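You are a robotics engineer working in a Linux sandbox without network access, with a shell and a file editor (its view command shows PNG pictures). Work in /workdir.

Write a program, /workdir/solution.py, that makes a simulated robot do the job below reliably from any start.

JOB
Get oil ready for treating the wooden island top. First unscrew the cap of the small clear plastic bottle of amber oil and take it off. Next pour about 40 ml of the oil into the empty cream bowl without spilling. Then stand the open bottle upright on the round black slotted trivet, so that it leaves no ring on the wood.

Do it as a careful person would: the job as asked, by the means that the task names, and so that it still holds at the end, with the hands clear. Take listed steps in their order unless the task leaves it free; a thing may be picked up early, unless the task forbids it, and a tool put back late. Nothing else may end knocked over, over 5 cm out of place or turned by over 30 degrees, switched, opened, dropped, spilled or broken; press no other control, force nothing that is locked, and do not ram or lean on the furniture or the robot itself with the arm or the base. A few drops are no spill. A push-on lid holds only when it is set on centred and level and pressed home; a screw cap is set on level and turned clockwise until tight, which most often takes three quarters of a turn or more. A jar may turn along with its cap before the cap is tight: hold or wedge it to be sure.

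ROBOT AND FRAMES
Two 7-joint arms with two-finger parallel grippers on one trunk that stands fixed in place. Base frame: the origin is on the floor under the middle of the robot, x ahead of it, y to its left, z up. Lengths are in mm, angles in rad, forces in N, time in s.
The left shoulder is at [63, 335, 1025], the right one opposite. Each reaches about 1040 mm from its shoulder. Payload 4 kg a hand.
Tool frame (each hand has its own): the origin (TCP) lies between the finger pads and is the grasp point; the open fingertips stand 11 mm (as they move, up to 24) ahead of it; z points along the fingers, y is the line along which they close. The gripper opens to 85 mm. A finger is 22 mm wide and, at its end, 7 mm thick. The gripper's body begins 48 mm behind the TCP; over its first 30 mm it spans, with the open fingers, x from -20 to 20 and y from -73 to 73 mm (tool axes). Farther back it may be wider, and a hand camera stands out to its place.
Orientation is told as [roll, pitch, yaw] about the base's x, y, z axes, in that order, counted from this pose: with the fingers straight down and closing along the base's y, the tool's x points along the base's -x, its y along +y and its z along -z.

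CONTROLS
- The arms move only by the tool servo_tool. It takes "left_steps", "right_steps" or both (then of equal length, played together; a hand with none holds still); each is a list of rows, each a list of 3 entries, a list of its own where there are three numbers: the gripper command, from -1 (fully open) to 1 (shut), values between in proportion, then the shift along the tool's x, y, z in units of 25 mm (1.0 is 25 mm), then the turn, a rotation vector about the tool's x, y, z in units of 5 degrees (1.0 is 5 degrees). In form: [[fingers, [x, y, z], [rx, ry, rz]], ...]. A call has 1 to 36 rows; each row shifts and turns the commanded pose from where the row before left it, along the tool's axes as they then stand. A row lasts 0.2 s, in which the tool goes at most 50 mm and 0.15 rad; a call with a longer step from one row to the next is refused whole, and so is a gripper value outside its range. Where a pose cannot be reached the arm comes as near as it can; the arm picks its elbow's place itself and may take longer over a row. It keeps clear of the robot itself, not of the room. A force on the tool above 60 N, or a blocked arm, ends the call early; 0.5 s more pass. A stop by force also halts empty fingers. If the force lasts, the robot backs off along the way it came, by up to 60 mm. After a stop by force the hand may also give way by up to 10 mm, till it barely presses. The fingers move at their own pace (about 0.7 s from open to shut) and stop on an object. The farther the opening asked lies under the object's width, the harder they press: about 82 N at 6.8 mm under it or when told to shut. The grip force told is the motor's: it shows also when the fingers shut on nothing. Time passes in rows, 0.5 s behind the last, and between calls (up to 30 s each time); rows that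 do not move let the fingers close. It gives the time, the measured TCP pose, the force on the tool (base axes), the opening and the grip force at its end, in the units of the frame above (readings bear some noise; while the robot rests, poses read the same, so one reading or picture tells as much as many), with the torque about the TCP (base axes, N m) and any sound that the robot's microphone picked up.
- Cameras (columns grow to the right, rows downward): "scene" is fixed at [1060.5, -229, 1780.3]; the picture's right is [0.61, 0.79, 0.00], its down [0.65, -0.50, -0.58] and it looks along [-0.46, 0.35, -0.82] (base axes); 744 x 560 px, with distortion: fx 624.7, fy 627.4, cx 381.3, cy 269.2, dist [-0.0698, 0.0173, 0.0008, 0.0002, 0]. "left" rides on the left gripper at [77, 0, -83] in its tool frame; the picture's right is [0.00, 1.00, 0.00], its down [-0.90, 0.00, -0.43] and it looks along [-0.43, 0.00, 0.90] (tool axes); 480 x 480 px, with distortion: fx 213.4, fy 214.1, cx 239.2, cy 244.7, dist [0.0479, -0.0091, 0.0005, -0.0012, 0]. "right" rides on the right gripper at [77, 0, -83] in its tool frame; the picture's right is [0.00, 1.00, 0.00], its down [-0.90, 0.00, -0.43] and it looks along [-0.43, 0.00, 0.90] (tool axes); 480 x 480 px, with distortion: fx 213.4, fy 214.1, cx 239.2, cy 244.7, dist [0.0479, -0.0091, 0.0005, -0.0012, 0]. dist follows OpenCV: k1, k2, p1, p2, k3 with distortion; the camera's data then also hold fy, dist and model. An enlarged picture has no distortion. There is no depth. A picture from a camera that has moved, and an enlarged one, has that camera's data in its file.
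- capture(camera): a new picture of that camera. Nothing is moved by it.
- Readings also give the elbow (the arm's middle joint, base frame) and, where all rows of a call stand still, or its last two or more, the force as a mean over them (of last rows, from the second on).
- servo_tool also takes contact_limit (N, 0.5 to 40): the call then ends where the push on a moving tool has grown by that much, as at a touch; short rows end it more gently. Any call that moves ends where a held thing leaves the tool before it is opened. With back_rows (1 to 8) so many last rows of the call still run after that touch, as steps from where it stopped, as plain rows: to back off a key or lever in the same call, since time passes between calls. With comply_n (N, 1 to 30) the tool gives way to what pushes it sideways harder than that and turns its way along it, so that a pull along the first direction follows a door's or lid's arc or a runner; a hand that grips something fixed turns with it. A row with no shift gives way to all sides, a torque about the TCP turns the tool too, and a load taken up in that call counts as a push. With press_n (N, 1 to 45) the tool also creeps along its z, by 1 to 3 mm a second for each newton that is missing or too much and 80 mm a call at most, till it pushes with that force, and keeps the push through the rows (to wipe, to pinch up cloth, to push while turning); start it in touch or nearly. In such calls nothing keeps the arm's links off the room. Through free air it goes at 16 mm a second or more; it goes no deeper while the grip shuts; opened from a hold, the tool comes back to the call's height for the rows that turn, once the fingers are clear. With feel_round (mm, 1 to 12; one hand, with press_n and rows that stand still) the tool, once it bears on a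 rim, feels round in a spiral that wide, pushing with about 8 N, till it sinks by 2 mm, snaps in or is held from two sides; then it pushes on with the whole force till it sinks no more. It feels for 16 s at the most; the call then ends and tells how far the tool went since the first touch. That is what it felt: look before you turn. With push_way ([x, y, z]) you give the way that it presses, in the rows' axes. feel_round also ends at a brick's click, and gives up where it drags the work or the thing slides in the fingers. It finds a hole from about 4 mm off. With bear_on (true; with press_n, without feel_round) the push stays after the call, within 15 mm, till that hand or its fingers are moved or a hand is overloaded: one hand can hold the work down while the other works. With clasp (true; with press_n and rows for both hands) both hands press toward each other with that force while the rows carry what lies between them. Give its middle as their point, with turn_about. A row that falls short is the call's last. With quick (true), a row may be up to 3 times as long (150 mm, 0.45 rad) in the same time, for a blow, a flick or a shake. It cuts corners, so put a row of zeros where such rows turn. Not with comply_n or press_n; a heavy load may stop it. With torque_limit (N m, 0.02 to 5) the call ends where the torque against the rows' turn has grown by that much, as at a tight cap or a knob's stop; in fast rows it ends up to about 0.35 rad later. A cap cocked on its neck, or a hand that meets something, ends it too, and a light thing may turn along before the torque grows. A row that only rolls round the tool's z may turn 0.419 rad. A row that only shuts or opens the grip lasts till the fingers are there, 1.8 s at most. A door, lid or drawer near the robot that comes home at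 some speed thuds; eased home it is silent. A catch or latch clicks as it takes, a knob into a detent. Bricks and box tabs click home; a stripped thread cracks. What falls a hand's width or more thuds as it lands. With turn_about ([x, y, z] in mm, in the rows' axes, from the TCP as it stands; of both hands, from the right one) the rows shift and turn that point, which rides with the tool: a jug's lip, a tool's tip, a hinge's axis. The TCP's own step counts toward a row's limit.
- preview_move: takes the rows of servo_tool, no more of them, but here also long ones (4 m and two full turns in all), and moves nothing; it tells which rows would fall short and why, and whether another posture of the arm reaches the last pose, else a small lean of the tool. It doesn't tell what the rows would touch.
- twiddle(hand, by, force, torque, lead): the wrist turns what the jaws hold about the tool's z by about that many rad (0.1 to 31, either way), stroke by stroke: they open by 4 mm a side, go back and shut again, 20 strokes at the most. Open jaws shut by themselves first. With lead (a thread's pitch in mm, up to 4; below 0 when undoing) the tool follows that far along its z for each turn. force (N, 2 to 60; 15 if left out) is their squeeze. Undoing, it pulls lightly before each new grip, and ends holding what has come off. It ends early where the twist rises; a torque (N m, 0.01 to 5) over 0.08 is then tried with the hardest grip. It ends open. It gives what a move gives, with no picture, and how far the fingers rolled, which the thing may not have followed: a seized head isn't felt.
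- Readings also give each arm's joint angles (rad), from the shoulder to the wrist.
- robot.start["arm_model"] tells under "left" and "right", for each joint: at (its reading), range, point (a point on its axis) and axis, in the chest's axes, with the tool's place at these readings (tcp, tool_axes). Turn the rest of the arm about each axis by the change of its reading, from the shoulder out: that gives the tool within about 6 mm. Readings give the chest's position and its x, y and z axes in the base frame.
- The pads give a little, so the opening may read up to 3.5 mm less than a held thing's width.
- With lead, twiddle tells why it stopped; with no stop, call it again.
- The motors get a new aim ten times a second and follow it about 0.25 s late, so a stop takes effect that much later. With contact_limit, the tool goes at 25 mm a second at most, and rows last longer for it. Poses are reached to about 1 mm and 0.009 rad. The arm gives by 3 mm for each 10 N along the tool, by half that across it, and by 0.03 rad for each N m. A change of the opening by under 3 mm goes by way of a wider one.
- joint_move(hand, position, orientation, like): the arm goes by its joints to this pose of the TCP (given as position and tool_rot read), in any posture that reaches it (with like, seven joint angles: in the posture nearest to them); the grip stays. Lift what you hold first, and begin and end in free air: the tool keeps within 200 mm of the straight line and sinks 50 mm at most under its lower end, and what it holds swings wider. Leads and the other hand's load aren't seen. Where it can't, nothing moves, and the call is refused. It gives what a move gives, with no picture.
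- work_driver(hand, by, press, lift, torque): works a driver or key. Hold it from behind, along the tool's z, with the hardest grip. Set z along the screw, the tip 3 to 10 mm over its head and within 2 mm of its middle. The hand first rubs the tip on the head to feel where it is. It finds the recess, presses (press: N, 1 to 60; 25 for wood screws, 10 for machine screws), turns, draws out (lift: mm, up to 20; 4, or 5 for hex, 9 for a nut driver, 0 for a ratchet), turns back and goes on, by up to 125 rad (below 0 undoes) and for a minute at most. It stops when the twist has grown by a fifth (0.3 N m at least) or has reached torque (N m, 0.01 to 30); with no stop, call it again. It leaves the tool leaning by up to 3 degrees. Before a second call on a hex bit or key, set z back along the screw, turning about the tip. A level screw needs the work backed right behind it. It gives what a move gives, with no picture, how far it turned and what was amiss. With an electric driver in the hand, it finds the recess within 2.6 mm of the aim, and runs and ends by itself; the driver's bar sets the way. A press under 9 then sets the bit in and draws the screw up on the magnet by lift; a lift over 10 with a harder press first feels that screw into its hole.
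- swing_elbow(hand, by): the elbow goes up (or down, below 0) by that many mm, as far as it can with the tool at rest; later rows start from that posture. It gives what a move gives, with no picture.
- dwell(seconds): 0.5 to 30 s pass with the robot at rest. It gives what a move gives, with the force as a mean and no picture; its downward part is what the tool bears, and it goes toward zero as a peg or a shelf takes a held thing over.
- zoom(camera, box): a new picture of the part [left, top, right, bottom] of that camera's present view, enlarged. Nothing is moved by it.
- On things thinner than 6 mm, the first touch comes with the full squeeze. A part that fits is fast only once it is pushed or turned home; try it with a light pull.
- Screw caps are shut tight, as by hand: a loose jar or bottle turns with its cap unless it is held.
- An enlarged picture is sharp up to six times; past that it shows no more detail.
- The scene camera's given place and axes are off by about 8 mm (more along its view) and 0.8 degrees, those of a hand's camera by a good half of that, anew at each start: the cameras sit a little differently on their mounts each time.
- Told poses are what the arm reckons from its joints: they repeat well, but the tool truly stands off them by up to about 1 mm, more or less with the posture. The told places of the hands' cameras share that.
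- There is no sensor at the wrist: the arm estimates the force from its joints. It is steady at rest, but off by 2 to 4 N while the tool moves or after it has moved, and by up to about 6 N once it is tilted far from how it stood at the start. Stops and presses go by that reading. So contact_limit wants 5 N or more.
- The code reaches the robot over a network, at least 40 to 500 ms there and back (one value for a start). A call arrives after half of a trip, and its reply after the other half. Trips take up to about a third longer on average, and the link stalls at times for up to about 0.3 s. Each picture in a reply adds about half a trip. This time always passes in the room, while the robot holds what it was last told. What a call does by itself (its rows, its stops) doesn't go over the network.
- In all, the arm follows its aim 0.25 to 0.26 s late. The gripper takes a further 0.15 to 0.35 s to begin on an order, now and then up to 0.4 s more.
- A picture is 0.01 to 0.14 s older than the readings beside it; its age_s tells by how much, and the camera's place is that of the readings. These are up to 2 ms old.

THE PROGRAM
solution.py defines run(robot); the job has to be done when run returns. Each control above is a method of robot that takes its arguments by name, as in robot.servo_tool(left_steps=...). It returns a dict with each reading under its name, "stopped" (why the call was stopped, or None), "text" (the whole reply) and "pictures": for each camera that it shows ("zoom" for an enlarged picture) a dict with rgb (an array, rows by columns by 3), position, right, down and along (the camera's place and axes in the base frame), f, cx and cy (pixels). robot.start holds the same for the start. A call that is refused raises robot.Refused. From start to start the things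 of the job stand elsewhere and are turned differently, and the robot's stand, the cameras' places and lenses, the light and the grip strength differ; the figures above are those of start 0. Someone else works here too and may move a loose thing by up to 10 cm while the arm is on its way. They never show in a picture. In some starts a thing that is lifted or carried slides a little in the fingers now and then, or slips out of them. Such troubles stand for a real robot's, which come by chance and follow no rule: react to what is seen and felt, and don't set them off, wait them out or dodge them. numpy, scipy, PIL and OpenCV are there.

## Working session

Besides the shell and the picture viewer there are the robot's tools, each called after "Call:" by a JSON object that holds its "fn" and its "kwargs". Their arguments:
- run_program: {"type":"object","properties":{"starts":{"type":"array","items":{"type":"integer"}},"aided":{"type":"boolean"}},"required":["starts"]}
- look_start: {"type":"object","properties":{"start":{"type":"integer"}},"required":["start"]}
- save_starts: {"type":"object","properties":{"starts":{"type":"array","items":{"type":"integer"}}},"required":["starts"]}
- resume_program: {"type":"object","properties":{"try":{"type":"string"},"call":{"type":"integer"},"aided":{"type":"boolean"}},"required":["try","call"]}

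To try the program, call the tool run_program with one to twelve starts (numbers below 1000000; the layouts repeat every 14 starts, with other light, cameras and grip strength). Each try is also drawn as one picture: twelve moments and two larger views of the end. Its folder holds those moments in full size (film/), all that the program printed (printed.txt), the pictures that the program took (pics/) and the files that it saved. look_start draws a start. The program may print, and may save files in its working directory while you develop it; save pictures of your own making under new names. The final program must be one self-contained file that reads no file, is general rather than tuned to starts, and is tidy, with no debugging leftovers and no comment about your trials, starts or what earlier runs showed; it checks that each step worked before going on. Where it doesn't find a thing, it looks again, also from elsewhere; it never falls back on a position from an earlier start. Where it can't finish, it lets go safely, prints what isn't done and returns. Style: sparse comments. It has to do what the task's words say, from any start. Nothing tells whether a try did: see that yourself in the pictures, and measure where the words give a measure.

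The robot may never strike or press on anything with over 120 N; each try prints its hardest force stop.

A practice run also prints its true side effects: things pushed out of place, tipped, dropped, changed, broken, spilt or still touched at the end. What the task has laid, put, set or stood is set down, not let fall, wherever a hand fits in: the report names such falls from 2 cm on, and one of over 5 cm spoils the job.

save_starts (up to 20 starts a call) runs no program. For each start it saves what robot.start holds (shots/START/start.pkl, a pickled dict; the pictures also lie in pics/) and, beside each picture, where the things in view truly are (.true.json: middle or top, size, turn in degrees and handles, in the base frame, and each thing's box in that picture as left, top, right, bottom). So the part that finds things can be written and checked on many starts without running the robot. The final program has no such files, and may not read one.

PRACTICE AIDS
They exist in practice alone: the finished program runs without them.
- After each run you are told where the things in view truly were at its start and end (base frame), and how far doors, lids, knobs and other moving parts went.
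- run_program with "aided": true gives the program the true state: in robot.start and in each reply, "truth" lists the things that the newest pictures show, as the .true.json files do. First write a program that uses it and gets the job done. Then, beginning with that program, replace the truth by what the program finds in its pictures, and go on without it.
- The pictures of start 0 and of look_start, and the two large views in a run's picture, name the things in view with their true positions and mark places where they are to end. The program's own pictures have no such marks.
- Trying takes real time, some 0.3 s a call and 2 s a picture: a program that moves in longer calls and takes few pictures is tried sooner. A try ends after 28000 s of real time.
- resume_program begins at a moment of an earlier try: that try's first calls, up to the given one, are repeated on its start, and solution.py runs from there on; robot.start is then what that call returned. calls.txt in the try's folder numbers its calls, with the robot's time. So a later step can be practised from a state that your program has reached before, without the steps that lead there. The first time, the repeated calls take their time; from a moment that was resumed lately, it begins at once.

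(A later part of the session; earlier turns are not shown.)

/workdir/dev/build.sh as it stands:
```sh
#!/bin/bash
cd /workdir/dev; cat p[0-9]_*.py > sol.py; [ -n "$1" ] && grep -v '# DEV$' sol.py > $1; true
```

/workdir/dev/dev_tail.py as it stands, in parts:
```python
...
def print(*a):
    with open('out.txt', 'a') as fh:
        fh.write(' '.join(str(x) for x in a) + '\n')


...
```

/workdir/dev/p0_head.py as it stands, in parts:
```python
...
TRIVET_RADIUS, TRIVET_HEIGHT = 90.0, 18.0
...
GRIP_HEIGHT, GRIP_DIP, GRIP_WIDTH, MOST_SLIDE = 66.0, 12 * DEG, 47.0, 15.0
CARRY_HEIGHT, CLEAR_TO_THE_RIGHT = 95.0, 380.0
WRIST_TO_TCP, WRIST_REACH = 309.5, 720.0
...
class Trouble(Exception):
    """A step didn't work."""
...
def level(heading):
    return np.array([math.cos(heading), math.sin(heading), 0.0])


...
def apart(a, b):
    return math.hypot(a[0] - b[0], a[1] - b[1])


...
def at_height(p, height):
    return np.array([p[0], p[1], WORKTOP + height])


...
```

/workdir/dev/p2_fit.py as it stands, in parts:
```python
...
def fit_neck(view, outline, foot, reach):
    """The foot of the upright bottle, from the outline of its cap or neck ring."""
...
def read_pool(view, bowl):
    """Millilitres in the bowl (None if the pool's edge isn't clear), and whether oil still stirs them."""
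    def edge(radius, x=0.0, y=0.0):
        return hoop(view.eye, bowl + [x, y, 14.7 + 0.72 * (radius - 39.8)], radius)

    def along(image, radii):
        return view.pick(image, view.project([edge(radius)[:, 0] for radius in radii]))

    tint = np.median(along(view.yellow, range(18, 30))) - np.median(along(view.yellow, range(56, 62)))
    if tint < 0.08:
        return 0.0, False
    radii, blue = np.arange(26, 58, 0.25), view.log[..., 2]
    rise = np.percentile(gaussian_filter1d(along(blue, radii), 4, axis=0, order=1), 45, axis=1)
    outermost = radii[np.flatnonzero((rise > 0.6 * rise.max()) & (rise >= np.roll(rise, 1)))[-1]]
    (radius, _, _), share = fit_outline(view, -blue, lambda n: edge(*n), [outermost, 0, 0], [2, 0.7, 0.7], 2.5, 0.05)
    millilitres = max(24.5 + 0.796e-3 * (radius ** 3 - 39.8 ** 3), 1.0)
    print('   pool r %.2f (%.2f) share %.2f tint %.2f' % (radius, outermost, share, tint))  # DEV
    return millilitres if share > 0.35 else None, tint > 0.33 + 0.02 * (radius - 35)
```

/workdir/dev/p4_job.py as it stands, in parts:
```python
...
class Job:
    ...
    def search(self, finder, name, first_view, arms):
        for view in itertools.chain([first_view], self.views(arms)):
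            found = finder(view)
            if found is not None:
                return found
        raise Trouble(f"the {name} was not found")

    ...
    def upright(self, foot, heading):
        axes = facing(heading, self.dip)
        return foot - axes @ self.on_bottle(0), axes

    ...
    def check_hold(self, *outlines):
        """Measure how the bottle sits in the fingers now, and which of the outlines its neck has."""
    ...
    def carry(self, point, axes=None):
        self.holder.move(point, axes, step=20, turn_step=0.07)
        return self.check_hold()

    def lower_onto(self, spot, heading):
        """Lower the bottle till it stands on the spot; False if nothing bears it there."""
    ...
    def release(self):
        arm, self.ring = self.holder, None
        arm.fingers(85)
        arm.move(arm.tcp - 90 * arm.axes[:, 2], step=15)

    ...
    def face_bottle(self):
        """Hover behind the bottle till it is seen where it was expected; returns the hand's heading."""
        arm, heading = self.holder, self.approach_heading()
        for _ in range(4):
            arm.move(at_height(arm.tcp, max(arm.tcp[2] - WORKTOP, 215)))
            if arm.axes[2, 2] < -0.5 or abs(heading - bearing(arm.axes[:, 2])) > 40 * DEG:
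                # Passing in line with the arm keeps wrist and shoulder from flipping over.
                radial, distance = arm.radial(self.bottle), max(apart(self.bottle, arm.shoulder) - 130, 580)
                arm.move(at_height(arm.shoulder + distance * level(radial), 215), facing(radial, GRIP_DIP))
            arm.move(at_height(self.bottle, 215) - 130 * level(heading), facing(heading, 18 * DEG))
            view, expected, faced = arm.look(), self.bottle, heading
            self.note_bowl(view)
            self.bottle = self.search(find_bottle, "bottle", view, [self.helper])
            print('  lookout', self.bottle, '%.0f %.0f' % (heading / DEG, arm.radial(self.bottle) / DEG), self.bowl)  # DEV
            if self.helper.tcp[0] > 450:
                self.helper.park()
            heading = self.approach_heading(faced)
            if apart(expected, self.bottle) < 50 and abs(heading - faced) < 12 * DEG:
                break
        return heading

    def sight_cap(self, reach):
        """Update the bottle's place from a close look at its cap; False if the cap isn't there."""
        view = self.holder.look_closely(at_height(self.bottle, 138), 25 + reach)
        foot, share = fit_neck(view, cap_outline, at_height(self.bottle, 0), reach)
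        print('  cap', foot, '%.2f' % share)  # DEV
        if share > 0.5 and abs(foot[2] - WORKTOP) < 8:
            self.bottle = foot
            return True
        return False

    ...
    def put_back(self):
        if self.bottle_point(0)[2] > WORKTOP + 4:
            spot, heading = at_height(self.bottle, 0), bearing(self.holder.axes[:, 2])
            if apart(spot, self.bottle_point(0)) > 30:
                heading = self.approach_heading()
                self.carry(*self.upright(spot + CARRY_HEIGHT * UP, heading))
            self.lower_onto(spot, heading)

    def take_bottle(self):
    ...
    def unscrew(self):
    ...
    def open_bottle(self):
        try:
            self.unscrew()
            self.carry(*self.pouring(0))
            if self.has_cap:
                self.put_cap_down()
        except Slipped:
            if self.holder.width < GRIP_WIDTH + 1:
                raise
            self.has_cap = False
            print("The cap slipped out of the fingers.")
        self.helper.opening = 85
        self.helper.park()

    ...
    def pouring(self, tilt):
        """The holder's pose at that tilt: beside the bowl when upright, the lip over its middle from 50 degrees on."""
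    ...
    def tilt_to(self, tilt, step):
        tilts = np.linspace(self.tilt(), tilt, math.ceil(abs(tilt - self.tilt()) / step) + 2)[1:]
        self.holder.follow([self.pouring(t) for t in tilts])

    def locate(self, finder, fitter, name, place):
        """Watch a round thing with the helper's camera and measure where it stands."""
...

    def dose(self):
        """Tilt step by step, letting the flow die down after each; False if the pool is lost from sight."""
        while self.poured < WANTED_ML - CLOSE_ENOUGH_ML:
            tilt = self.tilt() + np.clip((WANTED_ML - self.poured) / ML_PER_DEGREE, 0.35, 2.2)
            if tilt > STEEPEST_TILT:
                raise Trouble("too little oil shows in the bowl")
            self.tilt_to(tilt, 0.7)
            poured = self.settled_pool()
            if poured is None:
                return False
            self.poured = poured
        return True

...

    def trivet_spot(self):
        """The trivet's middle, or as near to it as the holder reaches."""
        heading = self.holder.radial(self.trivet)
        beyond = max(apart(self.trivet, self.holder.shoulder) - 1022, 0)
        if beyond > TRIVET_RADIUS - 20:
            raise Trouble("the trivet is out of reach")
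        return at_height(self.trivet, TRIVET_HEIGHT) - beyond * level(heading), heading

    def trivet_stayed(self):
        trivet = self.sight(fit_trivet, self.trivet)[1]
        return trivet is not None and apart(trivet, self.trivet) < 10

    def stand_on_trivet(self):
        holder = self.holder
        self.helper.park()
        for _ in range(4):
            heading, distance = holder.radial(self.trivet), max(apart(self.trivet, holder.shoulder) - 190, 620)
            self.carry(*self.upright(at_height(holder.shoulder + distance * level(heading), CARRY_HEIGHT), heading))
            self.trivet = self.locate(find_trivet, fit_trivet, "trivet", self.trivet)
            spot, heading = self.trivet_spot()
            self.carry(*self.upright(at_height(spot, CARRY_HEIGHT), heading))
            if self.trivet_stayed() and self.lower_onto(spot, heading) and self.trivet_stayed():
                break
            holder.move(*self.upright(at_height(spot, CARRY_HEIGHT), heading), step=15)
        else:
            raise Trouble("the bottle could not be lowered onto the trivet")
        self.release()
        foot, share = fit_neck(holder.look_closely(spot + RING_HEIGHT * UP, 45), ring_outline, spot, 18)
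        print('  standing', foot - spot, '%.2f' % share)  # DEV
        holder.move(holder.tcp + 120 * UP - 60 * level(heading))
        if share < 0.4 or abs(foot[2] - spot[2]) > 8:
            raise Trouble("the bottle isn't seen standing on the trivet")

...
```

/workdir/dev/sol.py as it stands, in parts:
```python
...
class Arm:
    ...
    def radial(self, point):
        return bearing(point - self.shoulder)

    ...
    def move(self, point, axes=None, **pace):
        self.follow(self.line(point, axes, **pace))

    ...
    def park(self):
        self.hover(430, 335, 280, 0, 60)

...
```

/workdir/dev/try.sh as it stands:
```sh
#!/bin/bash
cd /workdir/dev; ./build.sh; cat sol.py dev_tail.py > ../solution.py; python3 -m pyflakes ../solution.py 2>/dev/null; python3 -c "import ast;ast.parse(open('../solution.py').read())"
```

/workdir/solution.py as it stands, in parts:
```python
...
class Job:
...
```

View /tmp/m.png

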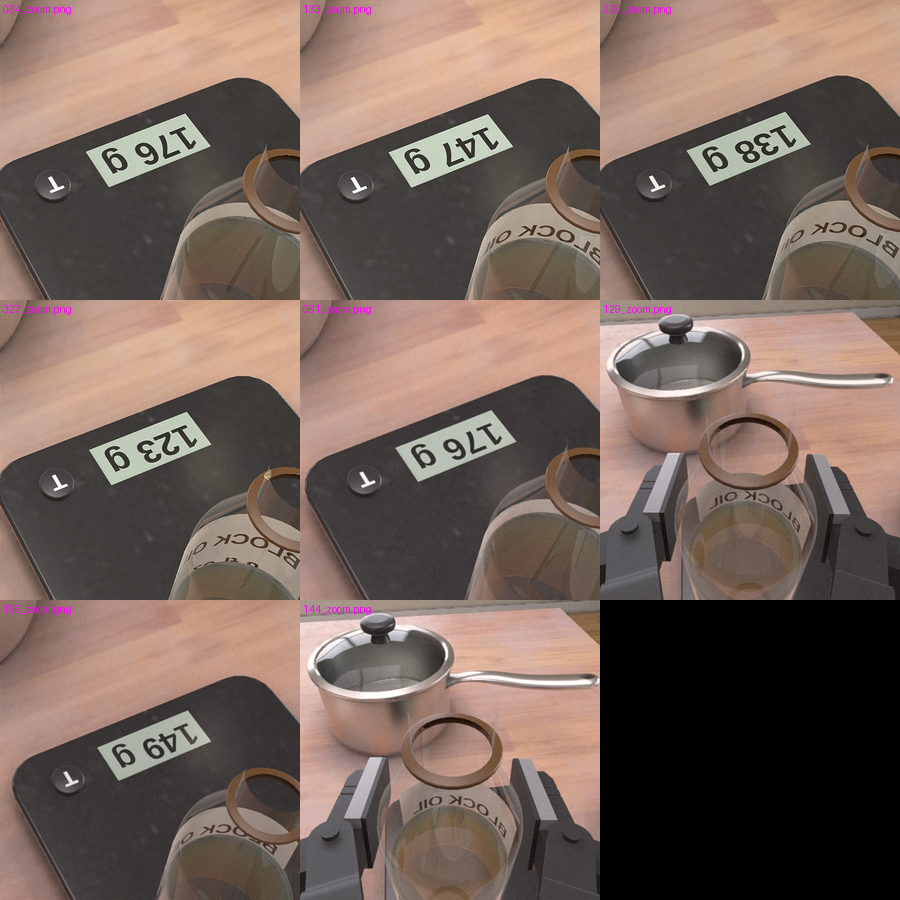

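```bash
cd /workdir/dev
cat p1_vision.py
```

```text
# ---------------------------------------------------------------- vision

STEP = 4.0
GRID = np.stack(np.meshgrid(np.arange(300, 1250, STEP), np.arange(-680, 720, STEP), indexing="ij"), -1)


def ramp(values, zero, one):
    return np.clip((values - zero) / (one - zero), 0, 1)


class View:
    """A picture with its camera. Colours are judged against the worktop's wood in the same picture."""

    def __init__(self, picture, shift=0.0):
        self.log = np.log(cv2.GaussianBlur(picture["rgb"].astype(np.float32), (0, 0), 0.7) + 4)
        self.eye = np.array(picture["position"], float) + shift
        self.axes = np.array([picture["right"], picture["down"], picture["along"]], float)
        self.focal = np.array([picture["f"], picture.get("fy", picture["f"])], float)
        self.middle = np.array([picture["cx"], picture["cy"]], float)
        self.dist = np.array(picture.get("dist", np.zeros(5)), float)
        self.size = np.array(self.log.shape[1::-1])
        tones = self.log @ np.array([[0, 1, 0], [1, -1, 1], [0, 0, -1]], np.float32)
        pink = (tones[..., 0] > 4.7) & (abs(tones[..., 1] - 0.16) < 0.11) & (abs(tones[..., 2] - 0.08) < 0.12)
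        tones -= np.median(tones[pink], axis=0) if pink.sum() > 500 else np.float32([5.25, 0.14, 0.08])
        self.light, self.red, self.yellow = tones.transpose(2, 0, 1)

    def project(self, points):
        c = (np.asarray(points, float) - self.eye) @ self.axes.T
        depth = np.maximum(c[..., 2], 1e-3)
        x, y = c[..., 0] / depth, c[..., 1] / depth
        r2 = x * x + y * y
        k1, k2, p1, p2, k3 = self.dist
        gain = np.where(r2 < 3, 1 + r2 * (k1 + r2 * (k2 + r2 * k3)), 1)
        x, y = (x * gain + 2 * p1 * x * y + p2 * (r2 + 2 * x * x),
                y * gain + 2 * p2 * x * y + p1 * (r2 + 2 * y * y))
        return np.clip(np.stack([x, y], -1) * self.focal + self.middle, -9999, 9999)

    def shows(self, points, margin=2):
        uv = self.project(points)
        return ((uv > margin) & (uv < self.size - 1 - margin)).all(-1)

    def pick(self, image, uv):
        uv = uv.astype(np.float32)
        return cv2.remap(np.ascontiguousarray(image, np.float32), uv[..., 0], uv[..., 1], cv2.INTER_LINEAR)

    def plan(self, image, height, xy=GRID):
        """The image as a map of the level plane at that height."""
        return self.pick(image, self.project(np.dstack([xy, np.full(xy.shape[:2], WORKTOP + height)])))

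    def wood(self):
        return (ramp(abs(self.red), 0.11, 0.07) * ramp(abs(self.yellow), 0.15, 0.10)
                * ramp(self.light, -0.7, -0.5))

    def pale(self):
        return ramp(self.red, -0.04, -0.08) * ramp(self.light, -0.35, -0.2)

    def black(self):
        return ramp(self.light, -0.25, -0.45) * ramp(self.red, 0.04, -0.02)

    def brown(self):
        return (ramp(self.light, -0.2, -0.45) * ramp(self.red, 0.0, 0.07)
                * ramp(self.yellow, 0.0, 0.07) * ramp(self.yellow - self.red, 0.3, 0.18))


def band_mean(plan, inner, outer):
    n = int(outer / STEP) + 1
    radius = STEP * np.hypot(*np.mgrid[-n:n + 1, -n:n + 1])
    kernel = ((radius >= inner) & (radius <= outer)).astype(np.float32)
    return cv2.filter2D(plan, -1, kernel / kernel.sum(), borderType=cv2.BORDER_CONSTANT)


def seen_mean(view, image, height, inner, outer, least=0.5):
    """Mean of the image over a ring round each map point, as far as the picture shows that ring."""
    seen = band_mean(view.plan(np.ones_like(image), height), inner, outer)
    return band_mean(view.plan(image, height), inner, outer) / np.maximum(seen, least)


def peaks(score, least, spacing):
    """The spots of the worktop where the score is highest, best first."""
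    score, found = score.copy(), []
    while score.max() > least:
        found.append(at_height(GRID[np.unravel_index(score.argmax(), score.shape)], 0))
        score[distance_map(found[-1]) < spacing] = 0
    return found


def distance_map(point):
    return np.linalg.norm(GRID - point[:2], axis=-1)


def find_trivet(view):
    height = TRIVET_HEIGHT - 4
    black, light = view.black(), view.plan(view.light, height)
    slotted = band_mean(ramp(abs(light - cv2.GaussianBlur(light, (0, 0), 1.5)), 0.02, 0.06), 0, 65)
    score = (seen_mean(view, black, height, 81, 88) * seen_mean(view, view.wood(), height, 100, 114)
             * ramp(seen_mean(view, black, height, 0, 70), 0.15, 0.4) * ramp(slotted, 0.25, 0.5))
    return next(iter(peaks(score, 0.45, 150)), None)


def find_any_bowls(view):
    pale = view.pale()
    return peaks(seen_mean(view, pale, RIM_HEIGHT, 50, 72) * (1 - seen_mean(view, pale, RIM_HEIGHT, 80, 92))
                 * ramp(seen_mean(view, view.wood(), RIM_HEIGHT, 85, 115), 0.1, 0.3), 0.45, 140)


def find_bowl(view):
    """The bowl that is cream all over."""
    cream = seen_mean(view, view.pale() * ramp(view.yellow, -0.05, -0.02), RIM_HEIGHT, 0, 68)
    rated = [(cream.flat[distance_map(bowl).argmin()], bowl) for bowl in find_any_bowls(view)]
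    share, bowl = max(rated, key=lambda pair: pair[0], default=(0, None))
    return bowl if share > 0.75 else None


def find_bottle(view):
    """The capped bottle: a brown cap over amber oil, with wood round its foot."""
    away = unit(GRID - view.eye[:2])
    across = away[..., ::-1] * [1, -1]
    brown, wood = view.brown(), view.wood()

    def mean(image, height, offsets, ahead=0):
        return np.mean([view.plan(image, height, GRID + o * across + ahead * away) for o in offsets], axis=0)

    cap = (mean(brown, 148, (-9, 0, 9)) + mean(brown, 138, (-9, 0, 9))) / 2
    beside_cap = mean(brown, 143, (-26, -21, 21, 26))
    oil = mean(brown, 74, (-16, -8, 0, 8, 16))
    beside_oil = mean(brown, 74, (-40, -34, 34, 40))
    body = 1 - (mean(wood, 45, (-18, 0, 18)) + mean(wood, 15, (-18, 0, 18))) / 2
    round_foot = (mean(wood, 0, (-42, -35, 35, 42)) + mean(wood, 0, (-25, 0, 25), -36)) / 2
    score = (cap * (1 - 0.6 * beside_cap) * (0.3 + 0.7 * oil) * (1 - 0.8 * beside_oil)
             * (0.3 + 0.7 * body) * (0.15 + 0.85 * round_foot))
    return next(iter(peaks(cv2.GaussianBlur(score, (0, 0), 0.8), 0.2, 60)), None)
```

```bash
cd /workdir/dev; sed -n 1,165p p2_fit.py
```

```text
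# An outline is an array of rows [point, normal]; the thing's own tone lies behind each normal.

def hoop(eye, centre, radius, axis=UP, arc=(-math.pi, math.pi), inward=False):
    """The outline of a circle, with angles counted from its side toward the eye."""
    side = unit(np.cross(axis, eye - centre))
    near = np.cross(side, axis)
    angles = np.arange(*arc, 0.09)[:, None]
    points = centre + radius * (np.cos(angles) * near + np.sin(angles) * side)
    normals = unit(np.cross(np.cos(angles) * side - np.sin(angles) * near, eye - points))
    return np.stack([points, -normals if inward else normals], axis=1)


def hoops(eye, ring, axis, arcs):
    return np.vstack([hoop(eye, ring + height * axis, radius, axis, arc, inward) for radius, height, arc, inward in arcs])


def ring_outline(eye, ring, axis=UP):
    return hoops(eye, ring, axis, [(14.6, -1.9, (-1.5, 1.5), False), (14.7, -0.8, (1.65, 4.65), False),
                                   (11.9, 0.0, (-1.3, 1.3), True), (11.8, -2.2, (1.85, 4.45), True)])


def cap_outline(eye, ring, axis=UP):
    across = np.cross(axis, eye - ring)
    side, lean = unit(across), CAP_RADIUS / np.linalg.norm(across)
    normals = [lean * np.cross(side, axis) + way * math.sqrt(1 - lean ** 2) * side for way in (-1, 1)]
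    flanks = [[ring + CAP_RADIUS * normal + height * axis, normal]
              for normal in normals for height in np.linspace(5, 17, 20)]
    return np.vstack([flanks, hoops(eye, ring, axis, [(14.6, -1.9, (-1.5, 1.5), False), (14.5, 3.2, (-0.8, 0.8), False),
                                                      (15.0, 18.8, (-1.0, 1.0), True), (14.1, 18.8, (2.3, 4.0), False)])])


def pads_outline(eye, tcp, axes):
    """The inner faces of the wide open fingers."""
    rows = []
    for way in (-1, 1):
        corners = tcp + [[x, 42.6 * way, z] for x, z in ((-11.8, -22), (-11.8, 11), (11.8, 11), (11.8, -22))] @ axes.T
        for start, end in zip(corners, corners[1:]):
            points = np.linspace(start, end, 26)[2:-2]
            rows.append(np.stack([points, way * unit(np.cross(eye - points, end - start))], axis=1))
    return np.vstack(rows)


def in_picture(view, outline):
    """Pixels and normals of an outline, and the pixels to a millimetre there."""
    pixels = view.project(outline[:, 0])
    normals = view.project(outline.sum(1)) - pixels
    return pixels, unit(normals + 1e-9), np.median(np.linalg.norm(normals, axis=1))


def best_shift(view, tone, outline, shifts, blur, contrast):
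    """The shift that lays the outline best on the tone's edges."""
    _, normals, scale = in_picture(view, outline)
    sigma = np.clip(blur * scale, 1, 20)
    down, right = np.gradient(cv2.GaussianBlur(tone, (0, 0), sigma))
    pixels = view.project(outline[:, 0] + shifts[:, None])
    drops = -2.5 * sigma * (view.pick(right, pixels) * normals[:, 0] + view.pick(down, pixels) * normals[:, 1])
    return shifts[np.tanh(drops / (3 * contrast)).mean(1).argmax()]


def edges_near(view, tone, pixels, normals, reach):
    """Along each normal, the offset at which the tone drops most sharply, and the size of that drop."""
    offsets = np.arange(-reach - 5, reach + 5.01, 0.5)
    samples = pixels[:, None] + offsets[:, None] * normals[:, None]
    drop = -7.5 * gaussian_filter1d(view.pick(tone, samples), 3.0, axis=1, order=1)
    usable = ((samples > 3) & (samples < view.size - 4)).all(-1) & (abs(offsets) <= reach)
    drop *= usable & (drop >= np.roll(drop, 1, axis=1)) & (drop >= np.roll(drop, -1, axis=1))
    best = (drop * (1 - 0.5 * (offsets / reach) ** 2)).argmax(1)
    return offsets[best], drop[np.arange(len(best)), best]


def fit_outline(view, tone, model, guess, slack, reach, contrast):
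    """Fit the numbers of an outline, model(numbers), to the edges within reach.

    Returns the numbers and the share of the outline that lies on an edge.
    """
    guess, slack = np.array(guess, float), np.array(slack, float)
    numbers, share = guess, 0.0
    for span in reach * np.array([1.0, 0.8, 0.5, 0.4]):
        outline = model(numbers)
        if view.shows(outline[:, 0]).mean() < 0.3:
            return guess, 0.0
        pixels, normals, scale = in_picture(view, outline)
        offsets, drops = edges_near(view, tone, pixels, normals, max(span * scale, 2.5))
        slopes = np.column_stack([20 * ((view.project(model(numbers + nudge)[:, 0]) - pixels) * normals).sum(1)
                                  for nudge in np.diag(slack) / 20])
        change = np.zeros(len(guess))
        for width in max(0.15 * span * scale, 0.7) * np.array([8, 4, 2, 1, 1]):
            weights = (drops > contrast) / (1 + ((offsets - slopes @ change) / width) ** 2) ** 2 / (2 * width) ** 2
            change = np.linalg.solve(slopes.T @ (weights[:, None] * slopes) + np.eye(len(guess)),
                                     slopes.T @ (weights * offsets) - (numbers - guess) / slack)
        numbers = numbers + change * slack
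        share = np.mean((drops > contrast) & (abs(offsets - slopes @ change) < max(0.25 * reach * scale, 1.5)))
    return numbers, share


def lattice(*ranges):
    return np.array(list(itertools.product(*(np.arange(-reach, reach + 0.01, step) for reach, step in ranges))))


def camera_error(view, tcp, axes):
    """How far a hand's camera sits from its told place, in the tool's axes, judged by its own fingers."""
    shift = best_shift(view, -view.light, pads_outline(view.eye, tcp, axes),
                       lattice((14, 2), (14, 2), (28, 2)) @ view.axes, 0.8, 0.15)
    shift, share = fit_outline(view, -view.light, lambda n: pads_outline(view.eye, tcp + n, axes),
                               shift, [3, 3, 3], 2.0, 0.12)
    return -shift @ axes if share > 0.65 else None


def neck_tone(view, ring):
    """How like the dark brown cap and neck ring each pixel is, with the glints on the cap's ribs filled in."""
    pixels = max(round(0.9 * view.focal[0] / ((ring - view.eye) @ view.axes[2])), 1)
    tone = cv2.morphologyEx(view.red + view.yellow - 0.6 * view.light, cv2.MORPH_CLOSE, np.ones((1, 2 * pixels + 1)))
    return np.clip(tone, -0.1, 0.9)


def fit_neck(view, outline, foot, reach):
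    """The foot of the upright bottle, from the outline of its cap or neck ring."""
    ring = foot + RING_HEIGHT * UP
    tone = neck_tone(view, ring)
    ring += best_shift(view, tone, outline(view.eye, ring),
                       lattice((reach, 1.5), (reach, 1.5), (4.5, 1.5)), 0.9, 0.2)
    ring, share = fit_outline(view, tone, lambda p: outline(view.eye, p), ring, [3, 3, 3], 2.0, 0.1)
    return ring - RING_HEIGHT * UP, share


def fit_held_neck(view, outline, tcp, axes, ring, dip):
    """The held bottle's neck ring in the tool's frame, and the tool's dip at which the bottle is upright.

    A bottle in the fingers may slide along itself and swivel about the line between the pads.
    """
    def placed(n):
        axis = facing(0, n[3])[2]
        return n[:3] @ [axis, [0, 1, 0], np.cross(axis, [0, 1, 0])], axis

    def model(n):
        return outline(view.eye, tcp + axes @ placed(n)[0], axes @ placed(n)[1])

    tone, fits = neck_tone(view, tcp + axes @ ring), []
    held = ring @ turn([0, 1, 0], dip)
    shifts = lattice((24, 1), (1.5, 1.5), (9, 1)) - [15, 0, 2]
    for tried in dip + np.array([0, -5, 5, 10, 15]) * DEG:
        frame = axes @ turn([0, 1, 0], tried)
        shift = best_shift(view, tone, model(np.r_[held, tried]), shifts @ frame.T, 0.7, 0.2) @ frame
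        fits.append(fit_outline(view, tone, model, np.r_[held + shift, tried], [2, 2, 2, 1.5 * DEG], 1.5, 0.1))
    numbers, share = max(fits, key=lambda fit: fit[1] - 0.3 * abs(fit[0][3] - dip) - 0.008 * abs(fit[0][2] - held[2]))
    return placed(numbers)[0], numbers[3], share


def fit_round(view, tone, foot, radius, height, contrast):
    """The foot of a round thing, from its outer edge at that height."""
    foot = foot + best_shift(view, tone, hoop(view.eye, foot + height * UP, radius),
                             lattice((24, 2), (24, 2), (0, 1)), 2.0, contrast)
    return fit_outline(view, tone, lambda p: hoop(view.eye, p + height * UP, radius), foot, [6, 6, 6], 4.0, contrast)


def fit_bowl(view, foot):
    return fit_round(view, -view.red, foot, RIM_RADIUS, RIM_HEIGHT, 0.03)


def fit_trivet(view, foot):
    return fit_round(view, -view.red - 0.15 * view.light, foot, TRIVET_RADIUS, TRIVET_HEIGHT - 4, 0.05)
```

```bash
cd /workdir/dev; grep -h standing ../runs/01[456]_*/out.txt | awk '{printf "%s ", $NF}'; echo; python3 - <<'EOF'
s=open('p2_fit.py').read()
s=s.replace("max(24.5 + 0.796e-3","max(25.7 + 0.796e-3")
open('p2_fit.py','w').write(s)
s=open('p4_job.py').read()
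s=s.replace("sight_cap","sight_neck")
s=s.replace('''"""Update the bottle's place from a close look at its cap; False if the cap isn't there."""''','''"""Update the bottle's place from a close look at its neck; False if it isn't there."""''')
s=s.replace("foot, share = fit_neck(view, cap_outline, at_height(self.bottle, 0), reach)","foot, share = fit_neck(view, self.neck, at_height(self.bottle, 0), reach)")
s=s.replace("""            self.bottle = self.search(find_bottle, "bottle", view, [self.helper])
            print('  lookout'""","""            if self.neck is cap_outline:
                self.bottle = self.search(find_bottle, "bottle", view, [self.helper])
            print('  lookout'""")
s=s.replace("""            self.unscrew()
            self.carry(*self.pouring(0))
""","""            self.unscrew()
            aside = at_height((660, 300 * self.holder.sign), CARRY_HEIGHT)
            self.carry(*self.upright(aside, self.holder.radial(aside)))
""")
s=s.replace('''    def dose(self):''','''    def tipped_further(self):
        """Whether the bottle has swivelled in the fingers so that it pours more steeply than it should."""
        ring, dip, tilt = self.ring, self.dip, self.tilt()
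        if self.check_hold() and self.tilt() > tilt + 2:
            return True
        self.ring, self.dip = ring, dip
        return False

    def dose(self):''')
s=s.replace("""            self.tilt_to(tilt, 0.7)
""","""            self.tilt_to(tilt, 0.7)
            if self.tipped_further():
                print('  TIPPED', self.tilt(), tilt)  # DEV
                self.tilt_to(tilt - 2, 3)
""")
old=s[s.index("    def trivet_spot(self):"):s.index("    def trivet_stayed(self):")]
new='''    def overreach(self, arm):
        return max(apart(self.trivet, arm.shoulder) - 1022, 0)

    def change_hands(self):
        """Where no arm reaches both bowl and trivet, pass the bottle on by way of its first place."""
        if self.overreach(self.helper) > MOST_OFF_MIDDLE:
            raise Trouble("the trivet is out of reach")
        self.helper.park()
        self.put_back()
        self.release()
        self.holder.move(at_height(self.holder.tcp, 230))
        self.holder.park()
        self.holder, self.helper = self.helper, self.holder
        self.take_bottle()

'''
s=s.replace(old,new)
old=s[s.index("    def stand_on_trivet(self):"):s.index("        self.release()\n        foot, share = fit_neck(holder")]
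new='''    def stand_on_trivet(self):
        self.helper.park()
        for _ in range(5):
            holder = self.holder
            heading, distance = holder.radial(self.trivet), np.clip(apart(self.trivet, holder.shoulder) - 190, 620, 900)
            self.carry(*self.upright(at_height(holder.shoulder + distance * level(heading), CARRY_HEIGHT), heading))
            self.trivet = self.locate(find_trivet, fit_trivet, "trivet", self.trivet)
            if self.overreach(holder) > MOST_OFF_MIDDLE:
                self.change_hands()
                continue
            heading = holder.radial(self.trivet)
            spot = at_height(self.trivet, TRIVET_HEIGHT) - self.overreach(holder) * level(heading)
            self.carry(*self.upright(at_height(spot, CARRY_HEIGHT), heading))
            if self.trivet_stayed() and self.lower_onto(spot, heading) and self.trivet_stayed():
                break
            holder.move(*self.upright(at_height(spot, CARRY_HEIGHT), heading), step=15)
        else:
            raise Trouble("the bottle could not be lowered onto the trivet")
'''
s=s.replace(old,new)
open('p4_job.py','w').write(s)
s=open('p0_head.py').read()
s=s.replace("CARRY_HEIGHT, CLEAR_TO_THE_RIGHT = 95.0, 380.0","CARRY_HEIGHT, CLEAR_TO_THE_RIGHT, MOST_OFF_MIDDLE = 95.0, 380.0, 58.0")
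open('p0_head.py','w').write(s)
s=open('kin.py').read()
s=s.replace("sight_cap","sight_neck")
open('kin.py','w').write(s)
EOF
./build.sh; python3 kin.py | cut -c1-60,100-; python3 kin.py 400 | cut -c1-150
```

```text
0.90 0.92 0.85 0.90 0.93 0.89 0.89 0.92 0.89 0.91 0.94 0.88 0.93 0.95 0.84 0.93 0.95 0.96 0.89 0.94 0.89 
0 l [0.8 0.4 1.1 0.6] q2>-0.1 q4 1.3-2.4 q6 1.5 | r [0.6 0.3
1 l [0.5 0.4 0.9 0.8] q2>-0.0 q4 1.3-2.3 q6 1.5 | r [0.6 0.3
2 l [0.6 0.2 1.  0.7] q2>0.1 q4 0.9-2.3 q6 1.5 | r [0.6 0.3 
3 l [0.8 0.4 1.3 0.9] q2>-0.1 q4 1.1-2.4 q6 1.5 | r [0.6 0.3
4 l [0.6 0.5 0.9 1.1] q2>0.0 q4 0.3-2.3 q6 1.5 | r [0.6 0.3 
5 r [0.6 0.3 0.9 0.9] q2>-0.0 q4 1.3-2.3 q6 1.3 | l [0.5 0.3
6 l [0.6 0.4 1.5 0.9] q2>-0.1 q4 1.4-2.4 q6 1.5 | r [0.6 0.3
7 l [0.6 0.3 1.1 0.6] q2>-0.0 q4 1.1-2.3 q6 1.5 | r [0.6 0.4
8 l [0.9 0.4 1.2 0.8] q2>-0.1 q4 1.0-2.4 q6 1.5 | r [0.6 0.4
9 l [1.  0.5 1.7 0.9] q2>-0.1 q4 1.4-2.4 q6 1.5 | r [0.6 0.3
10 l [1.1 0.4 1.4 0.8] q2>-0.1 q4 1.4-2.4 q6 1.5 | r [0.6 0.
11 l [1.  0.5 0.9 1.1] q2>-0.1 q4 1.1-2.4 q6 1.5 | r [0.6 0.
12 l [0.7 0.3 1.  0.6] q2>-0.1 q4 1.1-2.3 q6 1.5 | r [0.6 0.
13 l [0.7 0.5 1.4 1. ] q2>-0.0 q4 1.4-2.4 q6 1.5 | r [0.6 0.
0 failed of 400
57 [ 687.  174.  887.  267.  971. -257.]  r [0.6 0.9 3.  2.7] q2>-0.3 q4 0.6-2.1 q6 1.7 | l 
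60 [ 893. -125.  885.  381.  981. -244.]  r [0.6 0.3 0.3 2.7] q2>-0.3 q4 0.6-1.9 q6 1.7 | l 
104 [ 478.   -2.  916.  251. 1021. -229.]  r [0.6 0.3 1.8 2.7] q2>-0.3 q4 0.6-2.3 q6 1.7 | l 
121 [ 662.   21.  844.  408.  974. -314.]  r [0.6 0.4 0.5 2.7] q2>-0.3 q4 0.6-2.4 q6 1.7 | l 
130 [ 656.  161.  855.  428.  944. -300.]  r [0.6 0.9 0.6 2.7] q2>-0.3 q4 0.6-2.2 q6 1.7 | l 
177 [ 460.   -6.  884.  371.  957. -274.]  r [0.6 0.3 1.8 2.7] q2>-0.3 q4 0.6-2.3 q6 1.7 | l 
179 [ 877.  199.  856.  427.  960. -279.]  r [0.9 0.5 0.8 2.7] q2>-0.3 q4 0.6-1.9 q6 1.7 | l 
202 [ 827.  -95.  890.  396.  971. -283.]  r [0.6 0.3 0.2 2.7] q2>-0.3 q4 0.6-2.1 q6 1.7 | l 
276 [ 641.   53.  910.  228.  926. -341.]  r [0.6 0.3 0.5 2.7] q2>-0.3 q4 0.6-2.4 q6 1.7 | l 
371 [ 804.  186.  981.  347.  932. -329.]  r [1.2 0.9 1.1 2.7] q2>-0.3 q4 0.6-2.0 q6 1.7 | l 
387 [ 813.  -50.  836.  371.  952. -318.]  r [0.7 0.4 0.3 2.7] q2>-0.3 q4 0.6-2.1 q6 1.7 | l 
```

```bash
cd /workdir/dev; cat > dev_extra.py <<'EOF'


_normal = _run
_LAY = [(705,40),(791,75),(865,-81),(653,59),(752,-106),(758,-54),(660,202),(792,56),(661,11),(500,-2),(682,154),(634,-63),(693,-14),(834,206)]
_ramp = ramp


def _run(robot):
    global ramp
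    b = [o for o in robot.start['truth'] if o['name'] == 'block oil bottle'][0]['centre']
    lay = min(range(14), key=lambda i: apart(b, _LAY[i]))
    if lay in (0, 2):
        real = Job.overreach
        Job.overreach = lambda self, arm: 100 if arm.side == 'left' else real(self, arm)
    if lay in (1, 12):
        ramp = lambda v, z, o: 1.0 if (z, o) == (930, 1000) else _ramp(v, z, o)
    if lay == 8:
        ramp = lambda v, z, o: 1.0 if (z, o) == (680, 500) else _ramp(v, z, o)
    _normal(robot)
EOF
./try.sh; cat dev_extra.py >> ../solution.py
```

```text
(no output)
```

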